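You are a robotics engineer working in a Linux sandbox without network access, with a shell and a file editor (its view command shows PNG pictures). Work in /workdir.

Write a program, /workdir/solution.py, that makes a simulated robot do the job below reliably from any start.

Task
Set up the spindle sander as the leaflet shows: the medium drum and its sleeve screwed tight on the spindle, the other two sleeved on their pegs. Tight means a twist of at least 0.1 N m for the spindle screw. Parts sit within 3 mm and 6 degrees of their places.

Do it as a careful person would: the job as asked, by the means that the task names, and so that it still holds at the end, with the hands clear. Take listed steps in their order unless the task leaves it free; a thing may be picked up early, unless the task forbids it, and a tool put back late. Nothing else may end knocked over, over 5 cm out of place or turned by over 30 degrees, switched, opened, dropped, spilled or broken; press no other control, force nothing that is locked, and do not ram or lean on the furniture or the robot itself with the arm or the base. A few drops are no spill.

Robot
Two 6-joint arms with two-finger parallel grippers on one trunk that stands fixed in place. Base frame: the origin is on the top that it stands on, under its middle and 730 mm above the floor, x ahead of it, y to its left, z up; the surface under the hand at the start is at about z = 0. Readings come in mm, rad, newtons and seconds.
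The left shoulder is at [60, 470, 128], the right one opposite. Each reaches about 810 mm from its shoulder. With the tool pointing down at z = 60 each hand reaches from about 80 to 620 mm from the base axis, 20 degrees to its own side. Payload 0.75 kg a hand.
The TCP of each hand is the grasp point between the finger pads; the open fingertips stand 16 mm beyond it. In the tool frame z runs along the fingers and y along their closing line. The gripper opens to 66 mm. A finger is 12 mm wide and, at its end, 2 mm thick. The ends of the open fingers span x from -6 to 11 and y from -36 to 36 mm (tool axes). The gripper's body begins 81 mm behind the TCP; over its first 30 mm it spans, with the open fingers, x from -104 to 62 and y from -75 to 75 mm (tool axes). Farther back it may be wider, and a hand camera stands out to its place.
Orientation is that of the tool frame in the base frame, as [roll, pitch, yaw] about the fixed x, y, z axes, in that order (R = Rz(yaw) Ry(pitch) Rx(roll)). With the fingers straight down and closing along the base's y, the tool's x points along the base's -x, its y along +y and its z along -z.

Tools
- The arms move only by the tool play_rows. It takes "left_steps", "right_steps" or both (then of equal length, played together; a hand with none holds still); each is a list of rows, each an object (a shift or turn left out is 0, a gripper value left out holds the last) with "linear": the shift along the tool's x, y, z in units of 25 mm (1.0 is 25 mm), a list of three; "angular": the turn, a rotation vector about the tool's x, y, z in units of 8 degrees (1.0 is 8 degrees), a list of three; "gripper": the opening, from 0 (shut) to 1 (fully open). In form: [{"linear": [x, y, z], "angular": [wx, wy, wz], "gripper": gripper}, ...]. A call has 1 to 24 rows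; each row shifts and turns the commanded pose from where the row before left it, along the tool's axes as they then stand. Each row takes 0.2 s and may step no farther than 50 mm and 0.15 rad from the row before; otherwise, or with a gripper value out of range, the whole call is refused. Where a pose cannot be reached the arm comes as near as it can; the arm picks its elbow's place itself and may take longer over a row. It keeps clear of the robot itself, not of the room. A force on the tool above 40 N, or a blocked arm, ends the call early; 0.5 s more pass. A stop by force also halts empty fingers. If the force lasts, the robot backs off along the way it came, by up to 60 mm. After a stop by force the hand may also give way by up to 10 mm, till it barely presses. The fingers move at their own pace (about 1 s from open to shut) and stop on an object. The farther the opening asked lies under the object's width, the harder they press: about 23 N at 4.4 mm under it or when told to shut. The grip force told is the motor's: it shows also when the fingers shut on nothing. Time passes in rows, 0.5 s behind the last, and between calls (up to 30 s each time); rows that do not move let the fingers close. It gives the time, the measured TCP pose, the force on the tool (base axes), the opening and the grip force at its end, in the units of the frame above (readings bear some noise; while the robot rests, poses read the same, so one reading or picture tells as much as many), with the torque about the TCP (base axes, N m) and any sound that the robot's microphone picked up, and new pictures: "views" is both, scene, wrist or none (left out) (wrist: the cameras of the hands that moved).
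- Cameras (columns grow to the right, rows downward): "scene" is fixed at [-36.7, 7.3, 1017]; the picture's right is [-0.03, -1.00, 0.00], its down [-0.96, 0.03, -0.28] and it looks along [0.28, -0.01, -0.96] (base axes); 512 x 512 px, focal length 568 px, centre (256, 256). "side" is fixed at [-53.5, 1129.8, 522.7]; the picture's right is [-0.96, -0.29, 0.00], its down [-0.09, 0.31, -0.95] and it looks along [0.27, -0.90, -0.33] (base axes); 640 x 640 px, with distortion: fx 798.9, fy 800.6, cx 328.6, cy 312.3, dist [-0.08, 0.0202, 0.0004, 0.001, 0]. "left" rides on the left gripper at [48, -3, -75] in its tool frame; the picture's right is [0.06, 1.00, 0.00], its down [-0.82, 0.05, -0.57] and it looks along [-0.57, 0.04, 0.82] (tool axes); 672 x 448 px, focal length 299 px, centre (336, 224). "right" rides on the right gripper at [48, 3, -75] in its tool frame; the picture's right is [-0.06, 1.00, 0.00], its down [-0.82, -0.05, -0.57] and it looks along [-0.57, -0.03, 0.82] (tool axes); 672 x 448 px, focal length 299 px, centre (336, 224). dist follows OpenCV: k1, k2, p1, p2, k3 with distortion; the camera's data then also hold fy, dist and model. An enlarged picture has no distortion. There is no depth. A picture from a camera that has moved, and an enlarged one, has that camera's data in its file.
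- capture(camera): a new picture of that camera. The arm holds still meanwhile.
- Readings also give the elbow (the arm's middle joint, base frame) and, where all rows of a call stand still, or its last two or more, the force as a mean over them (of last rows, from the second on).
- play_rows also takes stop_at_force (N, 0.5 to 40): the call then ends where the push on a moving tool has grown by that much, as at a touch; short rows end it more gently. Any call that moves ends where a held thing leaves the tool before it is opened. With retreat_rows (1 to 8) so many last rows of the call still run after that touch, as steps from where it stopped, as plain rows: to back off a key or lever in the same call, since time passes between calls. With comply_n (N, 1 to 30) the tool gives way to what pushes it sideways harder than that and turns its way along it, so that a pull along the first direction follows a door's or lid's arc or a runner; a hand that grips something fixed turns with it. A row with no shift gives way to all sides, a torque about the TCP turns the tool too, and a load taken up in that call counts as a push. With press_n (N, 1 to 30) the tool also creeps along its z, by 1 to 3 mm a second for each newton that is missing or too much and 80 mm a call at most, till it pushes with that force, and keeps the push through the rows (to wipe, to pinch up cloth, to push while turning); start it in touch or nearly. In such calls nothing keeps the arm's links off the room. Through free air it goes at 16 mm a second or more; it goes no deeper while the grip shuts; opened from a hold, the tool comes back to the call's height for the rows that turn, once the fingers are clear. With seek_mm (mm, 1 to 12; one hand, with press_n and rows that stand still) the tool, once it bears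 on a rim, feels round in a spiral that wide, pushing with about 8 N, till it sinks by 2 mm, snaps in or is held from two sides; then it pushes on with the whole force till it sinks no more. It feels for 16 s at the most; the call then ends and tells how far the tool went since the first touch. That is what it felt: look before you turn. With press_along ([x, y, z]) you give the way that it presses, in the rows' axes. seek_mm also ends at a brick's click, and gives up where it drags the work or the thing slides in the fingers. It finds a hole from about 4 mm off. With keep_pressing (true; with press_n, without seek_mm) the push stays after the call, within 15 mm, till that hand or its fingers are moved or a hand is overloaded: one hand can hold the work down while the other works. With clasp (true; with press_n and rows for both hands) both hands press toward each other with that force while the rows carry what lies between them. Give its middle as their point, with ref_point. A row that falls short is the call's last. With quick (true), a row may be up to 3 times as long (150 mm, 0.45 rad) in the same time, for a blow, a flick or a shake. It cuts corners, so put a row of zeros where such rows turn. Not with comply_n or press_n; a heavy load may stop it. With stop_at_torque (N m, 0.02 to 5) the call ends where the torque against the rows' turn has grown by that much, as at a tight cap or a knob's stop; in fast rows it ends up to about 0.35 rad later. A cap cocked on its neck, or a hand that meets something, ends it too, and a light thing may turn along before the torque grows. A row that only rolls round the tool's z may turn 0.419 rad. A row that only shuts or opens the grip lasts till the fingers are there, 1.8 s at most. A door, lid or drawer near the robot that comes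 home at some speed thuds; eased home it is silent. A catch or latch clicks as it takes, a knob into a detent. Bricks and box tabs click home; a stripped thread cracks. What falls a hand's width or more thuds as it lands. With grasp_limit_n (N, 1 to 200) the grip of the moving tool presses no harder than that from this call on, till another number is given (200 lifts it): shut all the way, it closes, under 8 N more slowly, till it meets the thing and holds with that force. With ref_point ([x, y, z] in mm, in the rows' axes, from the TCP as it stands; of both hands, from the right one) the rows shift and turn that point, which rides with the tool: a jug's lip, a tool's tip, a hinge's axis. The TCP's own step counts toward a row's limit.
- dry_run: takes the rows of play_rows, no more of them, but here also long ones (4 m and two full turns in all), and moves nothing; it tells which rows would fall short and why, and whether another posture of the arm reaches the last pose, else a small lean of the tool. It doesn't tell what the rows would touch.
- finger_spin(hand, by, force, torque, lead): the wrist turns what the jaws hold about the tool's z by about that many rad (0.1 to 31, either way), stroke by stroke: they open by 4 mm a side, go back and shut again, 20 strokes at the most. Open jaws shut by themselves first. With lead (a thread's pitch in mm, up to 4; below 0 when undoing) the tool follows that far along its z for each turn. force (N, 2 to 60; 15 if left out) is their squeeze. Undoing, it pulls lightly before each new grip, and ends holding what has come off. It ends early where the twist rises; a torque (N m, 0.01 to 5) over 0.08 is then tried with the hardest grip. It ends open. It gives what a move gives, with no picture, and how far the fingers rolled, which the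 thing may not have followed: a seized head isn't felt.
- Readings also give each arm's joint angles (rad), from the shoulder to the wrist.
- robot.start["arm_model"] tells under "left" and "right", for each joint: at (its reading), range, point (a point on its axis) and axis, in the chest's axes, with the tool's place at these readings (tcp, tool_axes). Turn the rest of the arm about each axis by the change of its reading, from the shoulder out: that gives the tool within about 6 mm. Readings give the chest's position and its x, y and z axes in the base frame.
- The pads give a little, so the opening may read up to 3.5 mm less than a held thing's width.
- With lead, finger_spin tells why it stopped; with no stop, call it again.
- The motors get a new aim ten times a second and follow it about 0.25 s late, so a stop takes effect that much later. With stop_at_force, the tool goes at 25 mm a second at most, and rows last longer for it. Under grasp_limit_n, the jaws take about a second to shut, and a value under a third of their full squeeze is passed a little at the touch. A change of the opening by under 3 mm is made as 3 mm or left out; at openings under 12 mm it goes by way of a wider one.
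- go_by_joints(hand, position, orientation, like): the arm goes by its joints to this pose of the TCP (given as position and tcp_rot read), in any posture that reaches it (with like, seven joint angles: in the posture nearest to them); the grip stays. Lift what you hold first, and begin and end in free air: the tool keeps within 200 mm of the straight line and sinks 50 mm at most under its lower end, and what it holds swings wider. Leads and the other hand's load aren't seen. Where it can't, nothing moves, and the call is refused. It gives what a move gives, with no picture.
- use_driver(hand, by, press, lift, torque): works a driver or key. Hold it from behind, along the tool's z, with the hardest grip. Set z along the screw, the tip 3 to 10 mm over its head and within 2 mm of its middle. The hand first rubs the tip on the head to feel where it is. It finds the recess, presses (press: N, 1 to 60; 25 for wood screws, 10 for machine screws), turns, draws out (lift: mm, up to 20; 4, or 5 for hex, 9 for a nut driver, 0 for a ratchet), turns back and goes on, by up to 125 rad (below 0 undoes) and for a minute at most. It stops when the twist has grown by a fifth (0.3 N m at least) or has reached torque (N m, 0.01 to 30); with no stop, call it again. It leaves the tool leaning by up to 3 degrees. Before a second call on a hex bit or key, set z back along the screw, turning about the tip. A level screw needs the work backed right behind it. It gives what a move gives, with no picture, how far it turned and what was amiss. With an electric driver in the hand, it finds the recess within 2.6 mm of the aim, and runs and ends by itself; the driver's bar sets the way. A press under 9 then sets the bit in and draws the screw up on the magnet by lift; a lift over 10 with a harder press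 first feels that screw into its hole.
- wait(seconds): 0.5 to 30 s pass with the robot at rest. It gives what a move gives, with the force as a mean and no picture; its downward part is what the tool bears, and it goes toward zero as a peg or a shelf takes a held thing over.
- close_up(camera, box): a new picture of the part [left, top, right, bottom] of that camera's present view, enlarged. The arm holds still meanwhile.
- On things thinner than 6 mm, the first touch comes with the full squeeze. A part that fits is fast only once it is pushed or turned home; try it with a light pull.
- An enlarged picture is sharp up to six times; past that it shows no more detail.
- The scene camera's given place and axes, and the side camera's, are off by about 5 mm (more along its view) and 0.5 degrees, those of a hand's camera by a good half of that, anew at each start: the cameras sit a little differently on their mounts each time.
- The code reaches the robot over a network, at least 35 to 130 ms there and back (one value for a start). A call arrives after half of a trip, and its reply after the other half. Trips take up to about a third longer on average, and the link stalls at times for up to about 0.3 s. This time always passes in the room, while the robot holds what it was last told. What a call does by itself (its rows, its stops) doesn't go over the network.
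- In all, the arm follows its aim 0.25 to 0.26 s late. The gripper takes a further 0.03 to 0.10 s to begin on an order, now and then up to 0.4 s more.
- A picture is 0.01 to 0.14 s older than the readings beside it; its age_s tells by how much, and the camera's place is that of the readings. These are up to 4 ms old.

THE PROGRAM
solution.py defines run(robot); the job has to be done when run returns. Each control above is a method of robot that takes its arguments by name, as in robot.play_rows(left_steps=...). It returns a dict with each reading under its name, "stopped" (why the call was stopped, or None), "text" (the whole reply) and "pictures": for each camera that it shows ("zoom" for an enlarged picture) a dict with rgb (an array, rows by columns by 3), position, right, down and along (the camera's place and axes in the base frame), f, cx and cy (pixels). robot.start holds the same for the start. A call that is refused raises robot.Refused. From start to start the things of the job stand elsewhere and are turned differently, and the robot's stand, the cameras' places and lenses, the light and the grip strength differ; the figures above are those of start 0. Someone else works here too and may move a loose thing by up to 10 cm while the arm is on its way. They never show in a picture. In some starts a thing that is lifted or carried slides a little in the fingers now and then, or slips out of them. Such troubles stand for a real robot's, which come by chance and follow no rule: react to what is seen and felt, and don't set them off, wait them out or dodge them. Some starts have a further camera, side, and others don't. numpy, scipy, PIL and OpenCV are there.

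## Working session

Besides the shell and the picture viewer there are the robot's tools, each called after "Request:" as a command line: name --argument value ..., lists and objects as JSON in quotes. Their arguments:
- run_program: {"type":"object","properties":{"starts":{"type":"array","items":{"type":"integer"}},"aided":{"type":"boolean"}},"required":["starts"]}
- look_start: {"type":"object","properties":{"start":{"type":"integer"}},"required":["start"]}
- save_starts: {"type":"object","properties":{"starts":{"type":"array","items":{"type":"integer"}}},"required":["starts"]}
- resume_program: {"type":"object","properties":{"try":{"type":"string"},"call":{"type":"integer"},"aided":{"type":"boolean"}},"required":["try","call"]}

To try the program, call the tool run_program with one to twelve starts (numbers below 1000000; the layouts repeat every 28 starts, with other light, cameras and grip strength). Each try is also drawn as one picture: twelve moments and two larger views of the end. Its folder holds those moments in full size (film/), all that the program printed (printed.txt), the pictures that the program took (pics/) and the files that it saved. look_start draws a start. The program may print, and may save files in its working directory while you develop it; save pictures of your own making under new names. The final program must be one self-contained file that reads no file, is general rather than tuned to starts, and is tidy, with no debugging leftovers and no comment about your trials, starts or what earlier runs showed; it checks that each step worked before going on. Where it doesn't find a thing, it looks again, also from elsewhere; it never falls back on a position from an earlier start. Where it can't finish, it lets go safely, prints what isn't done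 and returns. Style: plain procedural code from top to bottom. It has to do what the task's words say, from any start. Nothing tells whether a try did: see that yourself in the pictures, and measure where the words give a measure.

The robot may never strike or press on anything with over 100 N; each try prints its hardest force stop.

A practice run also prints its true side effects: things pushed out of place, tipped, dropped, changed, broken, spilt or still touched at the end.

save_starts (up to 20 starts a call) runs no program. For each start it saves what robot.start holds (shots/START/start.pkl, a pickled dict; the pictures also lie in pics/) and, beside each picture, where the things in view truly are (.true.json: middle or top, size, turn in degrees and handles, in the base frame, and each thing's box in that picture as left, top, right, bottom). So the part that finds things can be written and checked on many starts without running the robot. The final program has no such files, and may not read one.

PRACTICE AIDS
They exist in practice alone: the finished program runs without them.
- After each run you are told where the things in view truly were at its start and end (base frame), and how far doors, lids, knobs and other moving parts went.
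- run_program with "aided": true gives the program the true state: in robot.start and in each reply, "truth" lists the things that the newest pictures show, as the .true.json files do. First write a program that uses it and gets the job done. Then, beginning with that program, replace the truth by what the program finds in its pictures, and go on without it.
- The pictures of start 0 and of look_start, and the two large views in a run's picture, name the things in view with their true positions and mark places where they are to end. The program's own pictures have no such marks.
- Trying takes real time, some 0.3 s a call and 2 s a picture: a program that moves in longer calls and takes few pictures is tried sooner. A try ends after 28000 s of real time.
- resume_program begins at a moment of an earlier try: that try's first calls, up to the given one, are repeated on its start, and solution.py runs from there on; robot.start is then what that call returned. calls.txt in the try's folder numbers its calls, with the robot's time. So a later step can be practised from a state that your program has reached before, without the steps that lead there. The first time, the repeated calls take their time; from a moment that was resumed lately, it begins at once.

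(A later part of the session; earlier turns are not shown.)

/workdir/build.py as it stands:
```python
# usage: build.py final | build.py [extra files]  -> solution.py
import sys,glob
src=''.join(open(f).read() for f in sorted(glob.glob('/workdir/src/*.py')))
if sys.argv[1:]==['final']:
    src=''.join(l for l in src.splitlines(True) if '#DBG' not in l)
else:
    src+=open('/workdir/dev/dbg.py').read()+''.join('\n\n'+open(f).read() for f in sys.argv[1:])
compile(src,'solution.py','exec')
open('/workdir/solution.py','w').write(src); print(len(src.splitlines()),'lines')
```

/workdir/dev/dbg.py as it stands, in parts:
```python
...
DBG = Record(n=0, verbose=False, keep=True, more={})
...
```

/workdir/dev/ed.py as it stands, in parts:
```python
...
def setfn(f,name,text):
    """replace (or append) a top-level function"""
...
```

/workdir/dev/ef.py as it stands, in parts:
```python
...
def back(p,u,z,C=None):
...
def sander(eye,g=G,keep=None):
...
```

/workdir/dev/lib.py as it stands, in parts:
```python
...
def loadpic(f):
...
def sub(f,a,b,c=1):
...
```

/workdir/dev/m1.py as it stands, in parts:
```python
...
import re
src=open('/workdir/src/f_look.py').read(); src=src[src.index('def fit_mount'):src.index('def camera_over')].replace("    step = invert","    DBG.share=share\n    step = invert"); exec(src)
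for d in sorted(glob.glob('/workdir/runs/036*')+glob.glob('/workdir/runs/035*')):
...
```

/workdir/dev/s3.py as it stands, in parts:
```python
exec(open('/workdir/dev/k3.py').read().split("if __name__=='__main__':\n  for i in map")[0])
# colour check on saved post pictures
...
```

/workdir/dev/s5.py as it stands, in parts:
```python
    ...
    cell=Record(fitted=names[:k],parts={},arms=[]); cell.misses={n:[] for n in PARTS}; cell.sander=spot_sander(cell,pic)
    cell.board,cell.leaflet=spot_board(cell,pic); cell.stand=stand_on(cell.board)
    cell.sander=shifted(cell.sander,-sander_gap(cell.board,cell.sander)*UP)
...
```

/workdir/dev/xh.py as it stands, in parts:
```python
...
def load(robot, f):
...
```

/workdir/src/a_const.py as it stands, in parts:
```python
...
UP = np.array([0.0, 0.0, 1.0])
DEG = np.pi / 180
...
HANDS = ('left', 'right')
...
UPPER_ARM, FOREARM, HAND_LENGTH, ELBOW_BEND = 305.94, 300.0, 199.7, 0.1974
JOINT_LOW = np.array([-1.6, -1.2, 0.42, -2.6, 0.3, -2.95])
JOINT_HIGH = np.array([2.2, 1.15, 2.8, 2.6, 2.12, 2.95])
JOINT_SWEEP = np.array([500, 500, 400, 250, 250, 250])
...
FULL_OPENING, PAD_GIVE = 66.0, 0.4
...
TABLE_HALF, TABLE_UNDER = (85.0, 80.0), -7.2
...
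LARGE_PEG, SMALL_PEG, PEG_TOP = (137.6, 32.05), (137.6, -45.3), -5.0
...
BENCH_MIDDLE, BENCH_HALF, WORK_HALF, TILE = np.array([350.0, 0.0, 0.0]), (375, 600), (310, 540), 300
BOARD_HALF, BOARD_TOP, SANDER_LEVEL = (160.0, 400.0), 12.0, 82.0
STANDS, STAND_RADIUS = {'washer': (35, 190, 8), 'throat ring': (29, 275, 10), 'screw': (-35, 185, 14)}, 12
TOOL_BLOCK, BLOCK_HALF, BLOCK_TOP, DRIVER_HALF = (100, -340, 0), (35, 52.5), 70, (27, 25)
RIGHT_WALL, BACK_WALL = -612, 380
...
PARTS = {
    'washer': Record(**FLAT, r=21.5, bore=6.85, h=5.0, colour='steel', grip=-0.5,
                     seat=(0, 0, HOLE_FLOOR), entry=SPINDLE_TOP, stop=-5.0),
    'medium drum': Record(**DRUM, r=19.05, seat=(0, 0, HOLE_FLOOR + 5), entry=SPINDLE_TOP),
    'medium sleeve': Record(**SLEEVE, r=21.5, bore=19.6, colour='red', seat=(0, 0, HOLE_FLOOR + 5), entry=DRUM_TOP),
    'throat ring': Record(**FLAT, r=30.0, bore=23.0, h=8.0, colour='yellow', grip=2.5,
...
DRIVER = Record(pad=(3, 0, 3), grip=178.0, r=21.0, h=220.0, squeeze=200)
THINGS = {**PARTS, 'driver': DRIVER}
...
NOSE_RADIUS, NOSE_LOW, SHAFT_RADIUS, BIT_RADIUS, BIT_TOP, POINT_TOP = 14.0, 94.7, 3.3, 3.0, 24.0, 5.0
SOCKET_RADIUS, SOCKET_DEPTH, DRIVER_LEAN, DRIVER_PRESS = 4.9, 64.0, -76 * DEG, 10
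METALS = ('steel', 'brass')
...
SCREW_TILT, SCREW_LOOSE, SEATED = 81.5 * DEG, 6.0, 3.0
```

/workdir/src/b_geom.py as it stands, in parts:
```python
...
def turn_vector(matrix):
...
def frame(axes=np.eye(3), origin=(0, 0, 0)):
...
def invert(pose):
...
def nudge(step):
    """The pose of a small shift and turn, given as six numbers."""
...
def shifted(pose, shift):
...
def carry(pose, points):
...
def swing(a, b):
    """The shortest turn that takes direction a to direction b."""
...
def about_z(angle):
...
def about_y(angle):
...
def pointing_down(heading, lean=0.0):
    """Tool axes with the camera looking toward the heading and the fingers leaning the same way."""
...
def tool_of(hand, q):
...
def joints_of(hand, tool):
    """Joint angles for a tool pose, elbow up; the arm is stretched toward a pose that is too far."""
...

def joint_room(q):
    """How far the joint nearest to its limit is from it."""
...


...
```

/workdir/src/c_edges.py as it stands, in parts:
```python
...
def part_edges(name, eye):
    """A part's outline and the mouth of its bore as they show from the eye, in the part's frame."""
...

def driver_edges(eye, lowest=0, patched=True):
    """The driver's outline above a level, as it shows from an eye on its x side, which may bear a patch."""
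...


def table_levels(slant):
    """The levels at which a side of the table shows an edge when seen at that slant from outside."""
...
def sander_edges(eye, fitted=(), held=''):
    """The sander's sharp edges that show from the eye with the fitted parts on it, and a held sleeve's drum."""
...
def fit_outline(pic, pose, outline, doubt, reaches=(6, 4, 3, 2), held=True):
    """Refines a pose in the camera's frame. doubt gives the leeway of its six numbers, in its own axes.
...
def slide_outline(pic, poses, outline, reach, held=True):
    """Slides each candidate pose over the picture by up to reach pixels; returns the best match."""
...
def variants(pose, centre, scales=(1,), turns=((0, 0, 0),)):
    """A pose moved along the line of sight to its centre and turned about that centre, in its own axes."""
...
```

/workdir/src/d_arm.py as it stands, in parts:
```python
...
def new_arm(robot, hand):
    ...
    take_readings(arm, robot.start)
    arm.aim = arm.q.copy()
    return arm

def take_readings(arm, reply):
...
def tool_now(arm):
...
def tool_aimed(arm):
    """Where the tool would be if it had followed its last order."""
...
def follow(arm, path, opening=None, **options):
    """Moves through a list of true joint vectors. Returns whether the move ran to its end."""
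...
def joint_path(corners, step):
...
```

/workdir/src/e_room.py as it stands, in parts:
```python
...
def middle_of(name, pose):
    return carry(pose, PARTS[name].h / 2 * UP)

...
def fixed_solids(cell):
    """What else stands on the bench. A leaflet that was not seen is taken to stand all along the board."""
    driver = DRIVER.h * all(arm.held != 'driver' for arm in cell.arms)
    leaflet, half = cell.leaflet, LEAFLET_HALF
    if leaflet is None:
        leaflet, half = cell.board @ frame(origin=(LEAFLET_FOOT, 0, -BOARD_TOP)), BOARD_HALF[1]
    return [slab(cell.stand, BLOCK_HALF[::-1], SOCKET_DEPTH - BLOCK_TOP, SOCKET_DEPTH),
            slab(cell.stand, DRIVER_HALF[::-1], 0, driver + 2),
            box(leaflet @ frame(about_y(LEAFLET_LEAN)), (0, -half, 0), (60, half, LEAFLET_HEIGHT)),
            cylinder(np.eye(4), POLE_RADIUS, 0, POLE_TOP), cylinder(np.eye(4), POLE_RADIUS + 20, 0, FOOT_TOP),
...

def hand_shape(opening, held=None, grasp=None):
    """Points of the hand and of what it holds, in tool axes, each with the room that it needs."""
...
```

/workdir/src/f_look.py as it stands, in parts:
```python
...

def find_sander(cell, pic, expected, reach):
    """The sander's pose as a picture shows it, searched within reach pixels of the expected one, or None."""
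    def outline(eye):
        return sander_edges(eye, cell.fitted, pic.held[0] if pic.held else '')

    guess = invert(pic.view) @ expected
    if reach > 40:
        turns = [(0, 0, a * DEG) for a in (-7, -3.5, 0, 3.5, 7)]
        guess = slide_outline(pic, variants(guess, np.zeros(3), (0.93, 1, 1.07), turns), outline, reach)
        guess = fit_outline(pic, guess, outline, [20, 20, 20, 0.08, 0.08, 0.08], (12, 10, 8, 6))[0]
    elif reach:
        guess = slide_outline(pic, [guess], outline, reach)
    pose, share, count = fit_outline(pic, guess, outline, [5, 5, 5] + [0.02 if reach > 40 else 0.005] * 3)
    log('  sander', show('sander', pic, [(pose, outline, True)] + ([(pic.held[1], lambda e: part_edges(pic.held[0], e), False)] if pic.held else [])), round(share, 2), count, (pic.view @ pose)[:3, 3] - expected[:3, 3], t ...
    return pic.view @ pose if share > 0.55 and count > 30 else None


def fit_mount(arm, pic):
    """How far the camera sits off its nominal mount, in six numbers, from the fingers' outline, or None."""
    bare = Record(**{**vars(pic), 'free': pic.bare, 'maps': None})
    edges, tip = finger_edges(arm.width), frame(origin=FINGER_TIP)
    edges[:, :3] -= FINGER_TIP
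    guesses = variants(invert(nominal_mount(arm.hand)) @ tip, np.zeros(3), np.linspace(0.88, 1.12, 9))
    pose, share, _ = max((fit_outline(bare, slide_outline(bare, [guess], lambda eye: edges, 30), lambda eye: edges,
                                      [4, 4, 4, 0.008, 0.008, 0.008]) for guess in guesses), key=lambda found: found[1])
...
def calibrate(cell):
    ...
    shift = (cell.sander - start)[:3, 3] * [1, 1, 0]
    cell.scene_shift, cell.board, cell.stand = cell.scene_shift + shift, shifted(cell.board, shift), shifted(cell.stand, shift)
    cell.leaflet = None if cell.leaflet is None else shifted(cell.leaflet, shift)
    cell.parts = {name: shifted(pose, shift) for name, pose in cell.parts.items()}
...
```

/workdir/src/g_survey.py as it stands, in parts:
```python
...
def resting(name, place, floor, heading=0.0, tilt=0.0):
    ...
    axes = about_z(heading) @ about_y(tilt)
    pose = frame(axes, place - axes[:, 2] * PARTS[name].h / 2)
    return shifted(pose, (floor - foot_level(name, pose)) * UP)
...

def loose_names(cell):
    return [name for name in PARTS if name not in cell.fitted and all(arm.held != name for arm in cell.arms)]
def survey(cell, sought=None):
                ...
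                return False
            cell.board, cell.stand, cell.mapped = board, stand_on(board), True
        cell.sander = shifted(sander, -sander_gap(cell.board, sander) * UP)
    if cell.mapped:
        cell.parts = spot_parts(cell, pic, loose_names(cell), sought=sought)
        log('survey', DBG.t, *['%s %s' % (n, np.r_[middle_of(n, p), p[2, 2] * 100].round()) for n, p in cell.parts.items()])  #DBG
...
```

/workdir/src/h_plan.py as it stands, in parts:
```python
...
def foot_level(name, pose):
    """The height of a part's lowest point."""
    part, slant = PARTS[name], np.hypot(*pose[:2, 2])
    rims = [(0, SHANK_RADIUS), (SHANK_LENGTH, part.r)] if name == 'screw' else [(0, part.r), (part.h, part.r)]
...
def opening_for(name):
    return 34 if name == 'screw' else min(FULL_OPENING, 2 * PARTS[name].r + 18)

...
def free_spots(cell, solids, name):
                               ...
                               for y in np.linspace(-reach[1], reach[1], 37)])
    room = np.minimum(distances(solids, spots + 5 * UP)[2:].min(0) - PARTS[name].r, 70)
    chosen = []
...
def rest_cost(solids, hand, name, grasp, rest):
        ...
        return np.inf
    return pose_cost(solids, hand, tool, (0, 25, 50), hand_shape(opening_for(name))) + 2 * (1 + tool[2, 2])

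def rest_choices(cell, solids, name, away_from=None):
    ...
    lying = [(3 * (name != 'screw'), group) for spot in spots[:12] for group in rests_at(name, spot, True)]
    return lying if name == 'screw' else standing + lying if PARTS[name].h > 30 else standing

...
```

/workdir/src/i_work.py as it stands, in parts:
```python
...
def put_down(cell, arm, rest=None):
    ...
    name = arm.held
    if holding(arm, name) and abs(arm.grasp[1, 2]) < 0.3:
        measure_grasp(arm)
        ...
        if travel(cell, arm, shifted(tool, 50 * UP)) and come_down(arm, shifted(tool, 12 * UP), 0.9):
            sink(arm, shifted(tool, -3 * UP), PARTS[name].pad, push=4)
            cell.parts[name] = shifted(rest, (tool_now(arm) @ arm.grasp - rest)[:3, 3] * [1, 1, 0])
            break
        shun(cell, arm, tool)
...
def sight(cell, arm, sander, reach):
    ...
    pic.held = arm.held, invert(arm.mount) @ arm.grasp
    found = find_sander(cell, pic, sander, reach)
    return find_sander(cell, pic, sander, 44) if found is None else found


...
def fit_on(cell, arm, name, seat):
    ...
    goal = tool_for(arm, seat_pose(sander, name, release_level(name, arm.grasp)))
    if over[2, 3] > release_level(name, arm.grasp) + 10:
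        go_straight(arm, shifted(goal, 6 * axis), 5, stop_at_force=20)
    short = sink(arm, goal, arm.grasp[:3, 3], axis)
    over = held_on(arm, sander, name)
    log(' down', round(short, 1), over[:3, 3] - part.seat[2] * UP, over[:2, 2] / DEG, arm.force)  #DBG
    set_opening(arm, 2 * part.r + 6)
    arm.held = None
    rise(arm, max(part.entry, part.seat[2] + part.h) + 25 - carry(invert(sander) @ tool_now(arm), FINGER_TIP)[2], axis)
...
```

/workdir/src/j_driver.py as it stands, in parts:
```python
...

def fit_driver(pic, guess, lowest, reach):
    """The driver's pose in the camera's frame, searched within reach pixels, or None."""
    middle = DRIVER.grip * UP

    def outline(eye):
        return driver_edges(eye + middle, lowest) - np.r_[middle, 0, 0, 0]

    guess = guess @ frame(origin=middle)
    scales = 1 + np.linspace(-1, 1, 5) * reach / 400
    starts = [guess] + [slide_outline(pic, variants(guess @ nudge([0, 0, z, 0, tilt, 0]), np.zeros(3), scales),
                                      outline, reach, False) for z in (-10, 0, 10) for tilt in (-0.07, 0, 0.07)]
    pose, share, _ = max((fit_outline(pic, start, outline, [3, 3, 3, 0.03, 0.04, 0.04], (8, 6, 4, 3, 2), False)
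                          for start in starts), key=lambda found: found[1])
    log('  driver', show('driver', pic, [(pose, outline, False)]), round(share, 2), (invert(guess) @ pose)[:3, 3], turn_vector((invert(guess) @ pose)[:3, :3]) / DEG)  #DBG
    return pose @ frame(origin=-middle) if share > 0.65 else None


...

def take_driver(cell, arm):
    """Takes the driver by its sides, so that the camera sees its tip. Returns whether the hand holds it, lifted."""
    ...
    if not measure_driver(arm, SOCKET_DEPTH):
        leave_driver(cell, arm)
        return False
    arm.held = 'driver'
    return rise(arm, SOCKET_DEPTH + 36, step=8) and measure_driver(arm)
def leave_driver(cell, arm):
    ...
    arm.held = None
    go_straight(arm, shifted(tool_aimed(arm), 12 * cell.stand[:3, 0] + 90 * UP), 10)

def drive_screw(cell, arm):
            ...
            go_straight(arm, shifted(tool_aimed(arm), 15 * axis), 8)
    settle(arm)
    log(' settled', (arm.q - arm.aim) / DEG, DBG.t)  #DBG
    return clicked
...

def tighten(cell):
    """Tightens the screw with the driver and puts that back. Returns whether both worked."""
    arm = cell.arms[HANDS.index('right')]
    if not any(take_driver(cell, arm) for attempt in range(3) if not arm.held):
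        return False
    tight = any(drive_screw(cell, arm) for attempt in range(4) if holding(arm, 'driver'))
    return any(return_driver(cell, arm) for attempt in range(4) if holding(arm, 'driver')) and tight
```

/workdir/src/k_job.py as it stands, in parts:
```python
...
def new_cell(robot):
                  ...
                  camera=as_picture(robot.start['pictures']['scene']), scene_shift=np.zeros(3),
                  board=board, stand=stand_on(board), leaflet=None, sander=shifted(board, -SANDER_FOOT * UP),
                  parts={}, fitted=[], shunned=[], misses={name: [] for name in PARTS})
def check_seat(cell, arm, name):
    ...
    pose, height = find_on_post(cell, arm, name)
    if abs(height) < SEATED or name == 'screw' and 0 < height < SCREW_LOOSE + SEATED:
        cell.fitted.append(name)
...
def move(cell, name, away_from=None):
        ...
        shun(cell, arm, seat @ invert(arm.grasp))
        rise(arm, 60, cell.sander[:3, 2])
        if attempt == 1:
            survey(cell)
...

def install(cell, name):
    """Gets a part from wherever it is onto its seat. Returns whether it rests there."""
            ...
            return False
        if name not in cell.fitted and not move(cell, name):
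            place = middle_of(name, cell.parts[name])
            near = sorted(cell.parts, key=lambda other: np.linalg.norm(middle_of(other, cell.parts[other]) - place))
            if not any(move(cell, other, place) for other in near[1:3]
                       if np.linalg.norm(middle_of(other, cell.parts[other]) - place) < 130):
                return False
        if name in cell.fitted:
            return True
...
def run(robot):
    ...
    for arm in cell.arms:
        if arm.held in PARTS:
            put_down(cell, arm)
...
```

View /workdir/v/m.png

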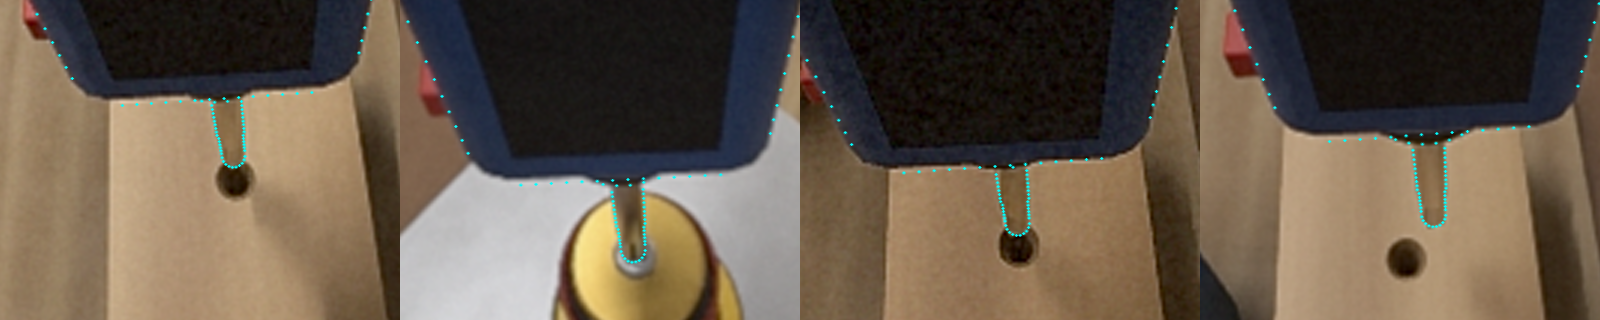

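```bash
cd /workdir && python3 - <<'E'
exec(open('/workdir/dev/ed.py').read())
# ---- arm sync
sub('src/d_arm.py',"held=None, grasp=None)","held=None, grasp=None, adrift=False)")
sub('src/d_arm.py',"            arm.aim = arm.q.copy()\n            return False","            arm.aim, arm.adrift = arm.q.copy(), True\n            return False")
setfn('src/d_arm.py','settle','''def settle(arm, aim):
    """Orders the arm by its joints to a pose close by in free air, so that its commanded pose is known again."""
    tool = tool_of(arm.hand, aim)
    angles = Rotation.from_matrix(tool[:3, :3]).as_euler('xyz')
    take_readings(arm, arm.robot.go_by_joints(hand=arm.hand, position=tool[:3, 3].tolist(),
                                              orientation=angles.tolist(), like=np.insert(aim, 2, 0).tolist()))
    arm.aim, arm.adrift = aim.copy(), False
''')
sub('src/j_driver.py',"    settle(arm)\n","    settle(arm, arm.q)\n")
# ---- travel
setfn('src/e_room.py','raised','''def detours(hand, q):
    """Joint angles above a pose: its own, with the tool lifted, and with the arm swung up about its shoulder."""
    lifted = [joints_of(hand, shifted(tool_of(hand, q), height * UP)) for height in (50, 110, 180)]
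    swung = [q + [0, -angle, 0, 0, angle * np.cos(q[3]), 0] for angle in (0.11, 0.22, 0.33, 0.44)]
    others = np.clip(lifted + swung, np.minimum(q, JOINT_LOW), np.maximum(q, JOINT_HIGH))
    return [q] + [p for p in others if np.abs(p - q).max() < 1 and wrist_reach(p) > 110]


def least_spare(solids, hand, path, shape, ends, limit):
    """By how much a path keeps clear beyond what its ends allow. The count stops once it is under the limit."""
    least = np.inf
    for q in path:
        needed = min(25, *(room - 2 + 0.1 * np.linalg.norm((q - end) * JOINT_SWEEP) for end, room in ends))
        least = min(least, clearance(solids, hand, q, shape) - needed)
        if least < limit:
            break
    return least
''')
setfn('src/e_room.py','travel','''def free_way(solids, hand, first, last, shape):
    """The corners of the shortest way between two joint poses that keeps well clear, or else of the clearest."""
    ends = [(q, clearance(solids, hand, q, shape)) for q in (first, last)]
    ways = [np.array([first, a, (a + b) / 2 + [aside, 0, 0, 0, 0, 0], b, last])
            for a in detours(hand, first) for b in detours(hand, last) for aside in (0, -0.3, 0.3)]
    best, chosen = -np.inf, None
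    for way in sorted(ways, key=lambda way: np.linalg.norm(np.diff(way, axis=0) * JOINT_SWEEP, axis=1).sum()):
        spare = least_spare(solids, hand, joint_path(way, 25), shape, ends, best)
        if spare > best:
            best, chosen = spare, way
        if spare >= 0:
            break
    log('travel', hand, round(np.abs(chosen[1] - first).max(), 2), round(np.abs(chosen[3] - last).max(), 2), round(best, 1), np.round([e[1] for e in ends]), np.round(chosen[2] - (chosen[1] + chosen[3]) / 2, 1)[0])  #DBG
    return chosen


def travel(cell, arm, goal, opening=None):
    """Takes the tool through free air to a pose. Returns whether it got there."""
    if arm.adrift:
        settle(arm, arm.q)
    shape = hand_shape(max(arm.width, opening or 0), arm.held, arm.grasp)
    way = free_way(solids_of(cell, arm, arm.held), arm.hand, arm.aim - arm.trim + arm.offsets,
                   joints_of(arm.hand, goal), shape)
    if not follow(arm, joint_path(way, 25 if arm.held else 38), opening):
        return False
    if np.abs(arm.aim - arm.q).max() > 0.09:
        log('ADRIFT', (arm.aim - arm.q) / DEG)  #DBG
        settle(arm, arm.aim)
    return True
''')
sub('src/b_geom.py','''def joint_room(''','''def wrist_reach(q):
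    """How far the wrist is from the shoulder's upright axis, near which the arm cannot follow a straight way."""
    return UPPER_ARM * np.sin(q[1] + ELBOW_BEND) + FOREARM * np.sin(q[1] + q[2])


def joint_room(''')
# ---- sander fit
setfn('src/f_look.py','find_sander','''def find_sander(cell, pic, expected, reach):
    """The sander's pose as a picture shows it, searched within reach pixels of the expected one, or None.

    If the outline fits poorly there, it is searched more widely and turned as well.
    """
    def outline(eye):
        return sander_edges(eye, cell.fitted, pic.held[0] if pic.held else '')

    guess, share = invert(pic.view) @ expected, 0
    if reach < 40:
        start = slide_outline(pic, [guess], outline, reach) if reach else guess
        pose, share, count = fit_outline(pic, start, outline, [5, 5, 5, 0.005, 0.005, 0.005])
    if share < 0.8:
        turns = [(0, 0, a * DEG) for a in (-7, -3.5, 0, 3.5, 7)]
        for scale in (1, 0.93, 1.07):
            start = slide_outline(pic, variants(guess, np.zeros(3), [scale], turns), outline, max(reach, 44))
            start = fit_outline(pic, start, outline, [20, 20, 20, 0.08, 0.08, 0.08], (12, 10, 8, 6))[0]
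            other = fit_outline(pic, start, outline, [5, 5, 5, 0.02, 0.02, 0.02])
            if share == 0 or other[1] > share + 0.06:
                log('  wide', round(share, 2), round(other[1], 2))  #DBG
                pose, share, count = other
    log('  sander', show('sander', pic, [(pose, outline, True)] + ([(pic.held[1], lambda e: part_edges(pic.held[0], e), False)] if pic.held else [])), round(share, 2), count, (pic.view @ pose)[:3, 3] - expected[:3, 3], turn_vector((pic.view @ pose)[:3, :3] @ expected[:3, :3].T) / DEG)  #DBG
    return pic.view @ pose if share > 0.58 and count > 30 else None
''')
sub('src/i_work.py','''    found = find_sander(cell, pic, sander, reach)
    return find_sander(cell, pic, sander, 44) if found is None else found
''','''    return find_sander(cell, pic, sander, reach)
''')
# ---- insertion
sub('src/i_work.py','''    if over[2, 3] > release_level(name, arm.grasp) + 10:
        go_straight(arm, shifted(goal, 6 * axis), 5, stop_at_force=20)
    short = sink(arm, goal, arm.grasp[:3, 3], axis)
''','''    deep = over[2, 3] > release_level(name, arm.grasp) + 10
    if deep and not go_straight(arm, shifted(goal, 6 * axis), 5, stop_at_force=18):
        return False
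    short = sink(arm, goal, arm.grasp[:3, 3], axis)
''')
sub('src/i_work.py','''    set_opening(arm, 2 * part.r + 6)
''','''    if short > 8:
        return False
    set_opening(arm, 2 * part.r + 6)
''')
sub('src/k_job.py','''        rise(arm, 60, cell.sander[:3, 2])
''','''        rise(arm, max(PARTS[name].entry + 35 - held_on(arm, cell.sander, name)[2, 3], 20), cell.sander[:3, 2])
''')
sub('src/k_job.py',"    if abs(height) < SEATED or name == 'screw' and 0 < height < SCREW_LOOSE + SEATED:","    if -SEATED < height < SEATED + (SCREW_LOOSE if name == 'screw' else 2 * (PARTS[name].h > 30)):")
# ---- driver
sub('src/e_room.py','''    driver = DRIVER.h * all(arm.held != 'driver' for arm in cell.arms)
''','')
sub('src/e_room.py','''            slab(cell.stand, DRIVER_HALF[::-1], 0, driver + 2),
''','''            *(slab(cell.driver, DRIVER_HALF, 0, DRIVER.h + 2) for _ in range(cell.driver is not None)),
''')
sub('src/e_room.py','''    return [slab(cell.stand, BLOCK_HALF[::-1], SOCKET_DEPTH - BLOCK_TOP, SOCKET_DEPTH),
            *(slab(cell.driver, DRIVER_HALF, 0, DRIVER.h + 2) for _ in range(cell.driver is not None)),
''','''    driver = [] if cell.driver is None else [slab(cell.driver, DRIVER_HALF, NOSE_LOW, DRIVER.h + 2),
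                                             cylinder(cell.driver, 2 * SHAFT_RADIUS, 0, NOSE_LOW)]
    return [slab(cell.stand, BLOCK_HALF[::-1], SOCKET_DEPTH - BLOCK_TOP, SOCKET_DEPTH), *driver,
''')
sub('src/a_const.py','70, (27, 25)','70, (25, 27)')
sub('src/k_job.py',"stand=stand_on(board), leaflet","stand=stand_on(board), driver=None, leaflet")
sub('src/g_survey.py',"cell.board, cell.stand, cell.mapped = board, stand_on(board), True","cell.board, cell.stand, cell.driver, cell.mapped = board, stand_on(board), stand_on(board), True")
sub('src/f_look.py','''    cell.scene_shift, cell.board, cell.stand = cell.scene_shift + shift, shifted(cell.board, shift), shifted(cell.stand, shift)
''','''    cell.scene_shift, cell.board = cell.scene_shift + shift, shifted(cell.board, shift)
    cell.stand = cell.driver = stand_on(cell.board)
''')
sub('src/g_survey.py','''    if cell.mapped:
        cell.parts =''','''    if sought == 'driver':
        cell.driver, sought = spot_driver(cell, pic), None
    if cell.mapped:
        cell.parts =''')
sub('src/g_survey.py','''def loose_names(''','''def spot_driver(cell, pic):
    """The pose in which the driver lies on the bench or the sander or, if it does not, its pose in its block."""
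    top, middle = from_above(pic, BENCH_MIDDLE + 30 * UP, np.add(WORK_HALF, 90), 1.2), DRIVER.grip * UP
    found = [(cell.stand @ frame(origin=middle), 0.55)]
    for ray in peaks(top, likeness_of('small sleeve', tints(top, 1.2)), 16, 4):
        on_table = (np.abs(carry(invert(cell.sander), at_level(top, ray, SANDER_LEVEL + DRIVER.r))[:2]) < TABLE_HALF).all()
        place = at_level(top, ray, DRIVER.r + (SANDER_LEVEL if on_table else floor_under(cell, 'screw', at_level(top, ray, 30))[0]))
        guesses = [frame(about_z(heading * DEG) @ about_y(-np.pi / 2), place) for heading in range(0, 360, 4)]
        found.append(match(from_above(pic, place, 240, 1.0), guesses, handle_outline(0, False), 30, [3, 9, 9, 0.05, 0.1, 0.02]))
    log('driver', np.round([s for _, s in found], 2), *[p[:3, 3].round() for p, _ in found])  #DBG
    return max(found, key=lambda choice: choice[1])[0] @ frame(origin=-middle)


def loose_names(''')
sub('src/c_edges.py','''def table_levels(''','''def handle_outline(lowest, patched):
    """The driver's outline about the place where it is gripped."""
    middle = DRIVER.grip * UP
    return lambda eye: driver_edges(eye + middle, lowest, patched) - np.r_[middle, 0, 0, 0]


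def table_levels(''')
sub('src/c_edges.py','def driver_edges(eye, lowest=0, patched=True):','def driver_edges(eye, lowest=0, patched=True):')
setfn('src/j_driver.py','fit_driver','''def fit_driver(pic, guess, lowest, reach):
    """The driver's pose in the camera's frame, searched within reach pixels, or None."""
    guess = guess @ frame(origin=DRIVER.grip * UP)
    scales = 1 + np.linspace(-1, 1, 5) * reach / 400
    tilts = np.linspace(-1, 1, 3) * 0.07 if reach < 40 else np.linspace(-1, 1, 5) * 0.16
    for patched in (True, False):
        outline = handle_outline(lowest, patched)
        starts = [slide_outline(pic, variants(guess @ nudge([0, 0, z, 0, tilt, 0]), np.zeros(3), scales), outline,
                                reach, False) for z in (-10, 0, 10) for tilt in tilts]
        pose, share, _ = max((fit_outline(pic, start, outline, [3, 3, 3, 0.03, 0.04, 0.04], (8, 6, 4, 3, 2), False)
                              for start in [guess, *starts]), key=lambda found: found[1])
        log('  driver', show('driver', pic, [(pose, outline, False)]), patched, round(share, 2), (invert(guess) @ pose)[:3, 3], turn_vector((invert(guess) @ pose)[:3, :3]) / DEG)  #DBG
        if share > 0.7:
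            return pose @ frame(origin=-DRIVER.grip * UP)
    return None
''')
setfn('src/j_driver.py','take_driver','''def in_block(cell):
    return cell.driver is not None and cell.driver[2, 2] > 0.9


def driver_grasp(cell, arm):
    """The cost of the best grasp of the driver and the tool's pose in its frame. It is held in balance if it lies."""
    solids, shape = solids_of(Record(**{**vars(cell), 'driver': None})), hand_shape(DRIVER_OPENING)
    choices = [(0, grasp_pose('driver', DRIVER_LEAN))] if in_block(cell) else [
        (abs(lower - 15) / 10 + abs(lean) / 10, shifted(grasp_pose('driver', DRIVER_LEAN + lean * DEG), -lower * UP))
        for lower in (-10, 0, 15, 30) for lean in (-14, 0, 14)]
    return min(((cost + pose_cost(solids, arm.hand, cell.driver @ grasp, (0, 30, 70), shape), grasp)
                for cost, grasp in choices), key=lambda choice: choice[0])


def take_driver(cell, arm, grasp):
    """Takes the driver by its sides, so that the camera sees its tip, and lifts it."""
    lowest, backed = SOCKET_DEPTH * in_block(cell), shifted(grasp, [14, 0, 0])
    if not bring_hand(cell, arm, shifted(cell.driver @ backed, min(105, headroom(arm.hand, cell.driver @ backed) + 5) * UP)):
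        return
    for height, reach in ((85, 100), (60, 20)) if in_block(cell) else ((65, 100), (35, 20)):
        come_down(arm, shifted(cell.driver @ backed, height * UP), 0.9)
        pic = snap(arm)
        pose = fit_driver(pic, invert(pic.view) @ cell.driver, lowest, reach)
        if pose is None:
            return
        cell.driver = driver = pic.view @ pose
        if in_block(cell):
            cell.stand = cell.driver = frame(swing(driver[:3, 2], UP) @ driver[:3, :3], driver[:3, 3])
    if not in_block(cell):
        set_opening(arm, DRIVER_OPENING)
    if go_straight(arm, shifted(driver @ grasp, 8 * UP), 8):
        go_straight(arm, shifted(driver @ grasp, 0.7 * miss_of(arm, tool_aimed(arm), DRIVER.pad)), 4)
        log('  at driver', miss_of(arm, driver @ grasp, DRIVER.pad) @ driver[:3, :3], arm.force)  #DBG
        set_opening(arm, 0, grasp_limit_n=DRIVER.squeeze)
        arm.grasp = invert(tool_now(arm)) @ driver
        if measure_driver(arm, lowest):
            arm.held, cell.driver = 'driver', None
            rise(arm, SOCKET_DEPTH + 36, step=8)
            measure_driver(arm)
            return
    leave_driver(cell, arm)


def fetch_driver(cell, arm):
    """Gets the driver into the hand from its block or from where it has fallen. Returns whether the hand holds it."""
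    for attempt in range(5):
        if arm.held and holding(arm, 'driver'):
            return True
        if arm.held or attempt > 1:
            arm.held = None
            rise(arm, 60)
            survey(cell, 'driver')
        cost, grasp = driver_grasp(cell, arm)
        log('===== driver', attempt, round(cost, 1), cell.driver[:3, 2:].T.ravel(), DBG.t)  #DBG
        if cost < np.inf or in_block(cell):
            take_driver(cell, arm, grasp)
        elif not clear_round(cell, carry(cell.driver, DRIVER.grip * UP)):
            break
    return arm.held is not None and holding(arm, 'driver')
''')
sub('src/j_driver.py',"12 * cell.stand[:3, 0] + 90 * UP","12 * cell.driver[:3, 0] + 90 * UP")
sub('src/j_driver.py',"        leave_driver(cell, arm)\n        return True\n    rise","        cell.driver = cell.stand\n        leave_driver(cell, arm)\n        return True\n    rise")
setfn('src/j_driver.py','tighten','''def tighten(cell):
    """Tightens the screw with the driver and puts that back. Returns whether the screw is tight."""
    arm, tight = cell.arms[HANDS.index('right')], False
    for attempt in range(5):
        if tight or not fetch_driver(cell, arm):
            break
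        tight = drive_screw(cell, arm)
    for attempt in range(5):
        if in_block(cell) or not fetch_driver(cell, arm) or return_driver(cell, arm):
            break
    if arm.held:
        put_down(cell, arm)
    if not in_block(cell):
        print('Not done: the screwdriver is not back in its block.')
    return tight
''')
sub('src/a_const.py',"SOCKET_RADIUS, SOCKET_DEPTH, DRIVER_LEAN, DRIVER_PRESS = 4.9, 64.0, -76 * DEG, 10","SOCKET_RADIUS, SOCKET_DEPTH = 4.9, 64.0\nDRIVER_LEAN, DRIVER_OPENING, DRIVER_PRESS = -76 * DEG, 54, 10")
# ---- clearing neighbours, putting the driver down
sub('src/k_job.py','''        if name not in cell.fitted and not move(cell, name):
            place = middle_of(name, cell.parts[name])
            near = sorted(cell.parts, key=lambda other: np.linalg.norm(middle_of(other, cell.parts[other]) - place))
            if not any(move(cell, other, place) for other in near[1:3]
                       if np.linalg.norm(middle_of(other, cell.parts[other]) - place) < 130):
                return False
''','''        if not (name in cell.fitted or move(cell, name) or clear_round(cell, middle_of(name, cell.parts[name]), name)):
            return False
''')
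sub('src/k_job.py','''def install(''','''def clear_round(cell, place, but=None):
    """Moves away one of the parts that stand close to a place. Returns False if none can be."""
    gaps = {name: np.linalg.norm(middle_of(name, pose) - place) for name, pose in cell.parts.items() if name != but}
    return any(move(cell, name, place) for name in sorted(gaps, key=gaps.get)[:2] if gaps[name] < 130)


def install(''')
sub('src/e_room.py',"return carry(pose, PARTS[name].h / 2 * UP)","return carry(pose, THINGS[name].h / 2 * UP)")
sub('src/h_plan.py',"part, slant = PARTS[name], np.hypot(*pose[:2, 2])","part, slant = THINGS[name], np.hypot(*pose[:2, 2])")
sub('src/h_plan.py',"min(FULL_OPENING, 2 * PARTS[name].r + 18)","min(FULL_OPENING, 2 * THINGS[name].r + 18)")
sub('src/h_plan.py',"[2:].min(0) - PARTS[name].r, 70)","[2:].min(0) - THINGS[name].r, 70)")
sub('src/g_survey.py',"axes[:, 2] * PARTS[name].h / 2)","axes[:, 2] * THINGS[name].h / 2)")
sub('src/h_plan.py',"return lying if name == 'screw' else standing + lying","return lying if name in ('screw', 'driver') else standing + lying")
sub('src/h_plan.py',"    return pose_cost(solids, hand, tool, (0, 25, 50), hand_shape(opening_for(name))) + 2 * (1 + tool[2, 2])","    shape = hand_shape(opening_for(name), name if name == 'driver' else None, grasp)\n    return pose_cost(solids, hand, tool, (0, 25, 50), shape) + 2 * (1 + tool[2, 2])")
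sub('src/i_work.py',"    if holding(arm, name) and abs(arm.grasp[1, 2]) < 0.3:","    if name in PARTS and holding(arm, name) and abs(arm.grasp[1, 2]) < 0.3:")
sub('src/i_work.py','''PARTS[name].pad, push=4)
            cell.parts[name] = shifted(rest, (tool_now(arm) @ arm.grasp - rest)[:3, 3] * [1, 1, 0])
''','''THINGS[name].pad, push=4)
            rest = shifted(rest, (tool_now(arm) @ arm.grasp - rest)[:3, 3] * [1, 1, 0])
            if name in PARTS:
                cell.parts[name] = rest
            else:
                cell.driver = rest
''')
sub('src/k_job.py',"if arm.held in PARTS:","if arm.held:")
for f in ('dev/s2.py','dev/s4.py','dev/s5.py'):
    s=open(f).read().replace('cell.stand=stand_on','cell.stand=cell.driver=stand_on'); open(f,'w').write(s)
sub('dev/k3.py','cell.stand=stand_on','cell.stand=cell.driver=stand_on')
E
cat > dev/p4.py <<'E'
exec(open('/workdir/dev/lib.py').read())
log=lambda *a: print(*a) if 'sander' not in a[0] else None
show=lambda *a:0
import time
pic,ps=loadpic('/workdir/runs/036_start87/d189.pkl'); fitted=list(PARTS)[:9]; cell=Record(fitted=fitted)
_,c=pickle.load(open('/workdir/runs/036_start87/large_sleeve.pkl','rb'))
t=time.time(); s=find_sander(cell,pic,c.sander,24); print(time.time()-t, None if s is None else (carry(s,[*SMALL_PEG,15])-carry(c.sander,[*SMALL_PEG,15]),turn_vector(s[:3,:3]@c.sander[:3,:3].T)/DEG))
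_,cell=pickle.load(open('/workdir/runs/036_start92/throat_ring.pkl','rb')); cell.driver=cell.stand
arm=cell.arms[1]; solids=solids_of(cell,arm)
for h in range(0,360,45):
    t=time.time(); g=frame(pointing_down(h*DEG,-8*DEG),[440,-300,125]); q=joints_of('right',g)
    if joint_room(q)>0 and clearance(solids,'right',q,hand_shape(66))>0: free_way(solids,'right',arm.aim,q,hand_shape(66)); print(round(time.time()-t,2))
E
python3 dev/p4.py
```

```text
0.08773231506347656 (array([ 2.15, -0.97,  0.88]), array([ 0.15, -0.23, -0.05]))
travel right 0.0 0.22 2.0 [68.  2.] 0.0
0.05
travel right 0.0 0.22 0.8 [68.  1.] 0.0
0.08
travel right 0.0 0.22 2.0 [68.  7.] 0.0
0.13
```

```bash
cd /workdir && echo "RESUME=None" > dev/res.py && python3 build.py dev/res.py dev/xh.py && wc -l solution.py src/*.py && cat dev/xh.py
```

```text
2254 lines
  2254 solution.py
   104 src/a_const.py
   100 src/b_geom.py
   351 src/c_edges.py
   113 src/d_arm.py
   165 src/e_room.py
   243 src/f_look.py
   304 src/g_survey.py
   232 src/h_plan.py
   248 src/i_work.py
   221 src/j_driver.py
   110 src/k_job.py
  4445 total
import pickle
class Counter:
    def __init__(s, r): s.r = r; s.n = 0; s.start = r.start; s.Refused = r.Refused
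    def __getattr__(s, k):
        def f(**kw):
            s.n += 1; return getattr(s.r, k)(**kw)
        return f
def dump(cell, name):
    global new_arm
    pickle.dump((cell.robot.n, Record(**{**vars(cell), 'robot': None, 'arms': [Record(**{**vars(a), 'robot': None}) for a in cell.arms]})), open(name.replace(' ', '_') + '.pkl', 'wb'))
    log('dump', name, 'call', cell.robot.n)
def load(robot, f):
    robot.n, cell = pickle.load(open(f, 'rb')); cell.robot = robot
    for a in cell.arms: a.robot = robot
    return cell
def dev_start(cell, steps):
    robot = Counter(cell.robot); DBG.t = robot.start['t']; DBG.reply = robot.start
    cell.robot = robot
    for a in cell.arms: a.robot = robot
    if RESUME:
        cell = load(robot, RESUME); last = RESUME.split('/')[-1][:-4].replace('_', ' ')
        steps = steps[steps.index(last) + 1:] if last in steps else steps
    return cell, steps
if RESUME:
    def new_cell(robot): return Record(robot=robot, arms=[])
```

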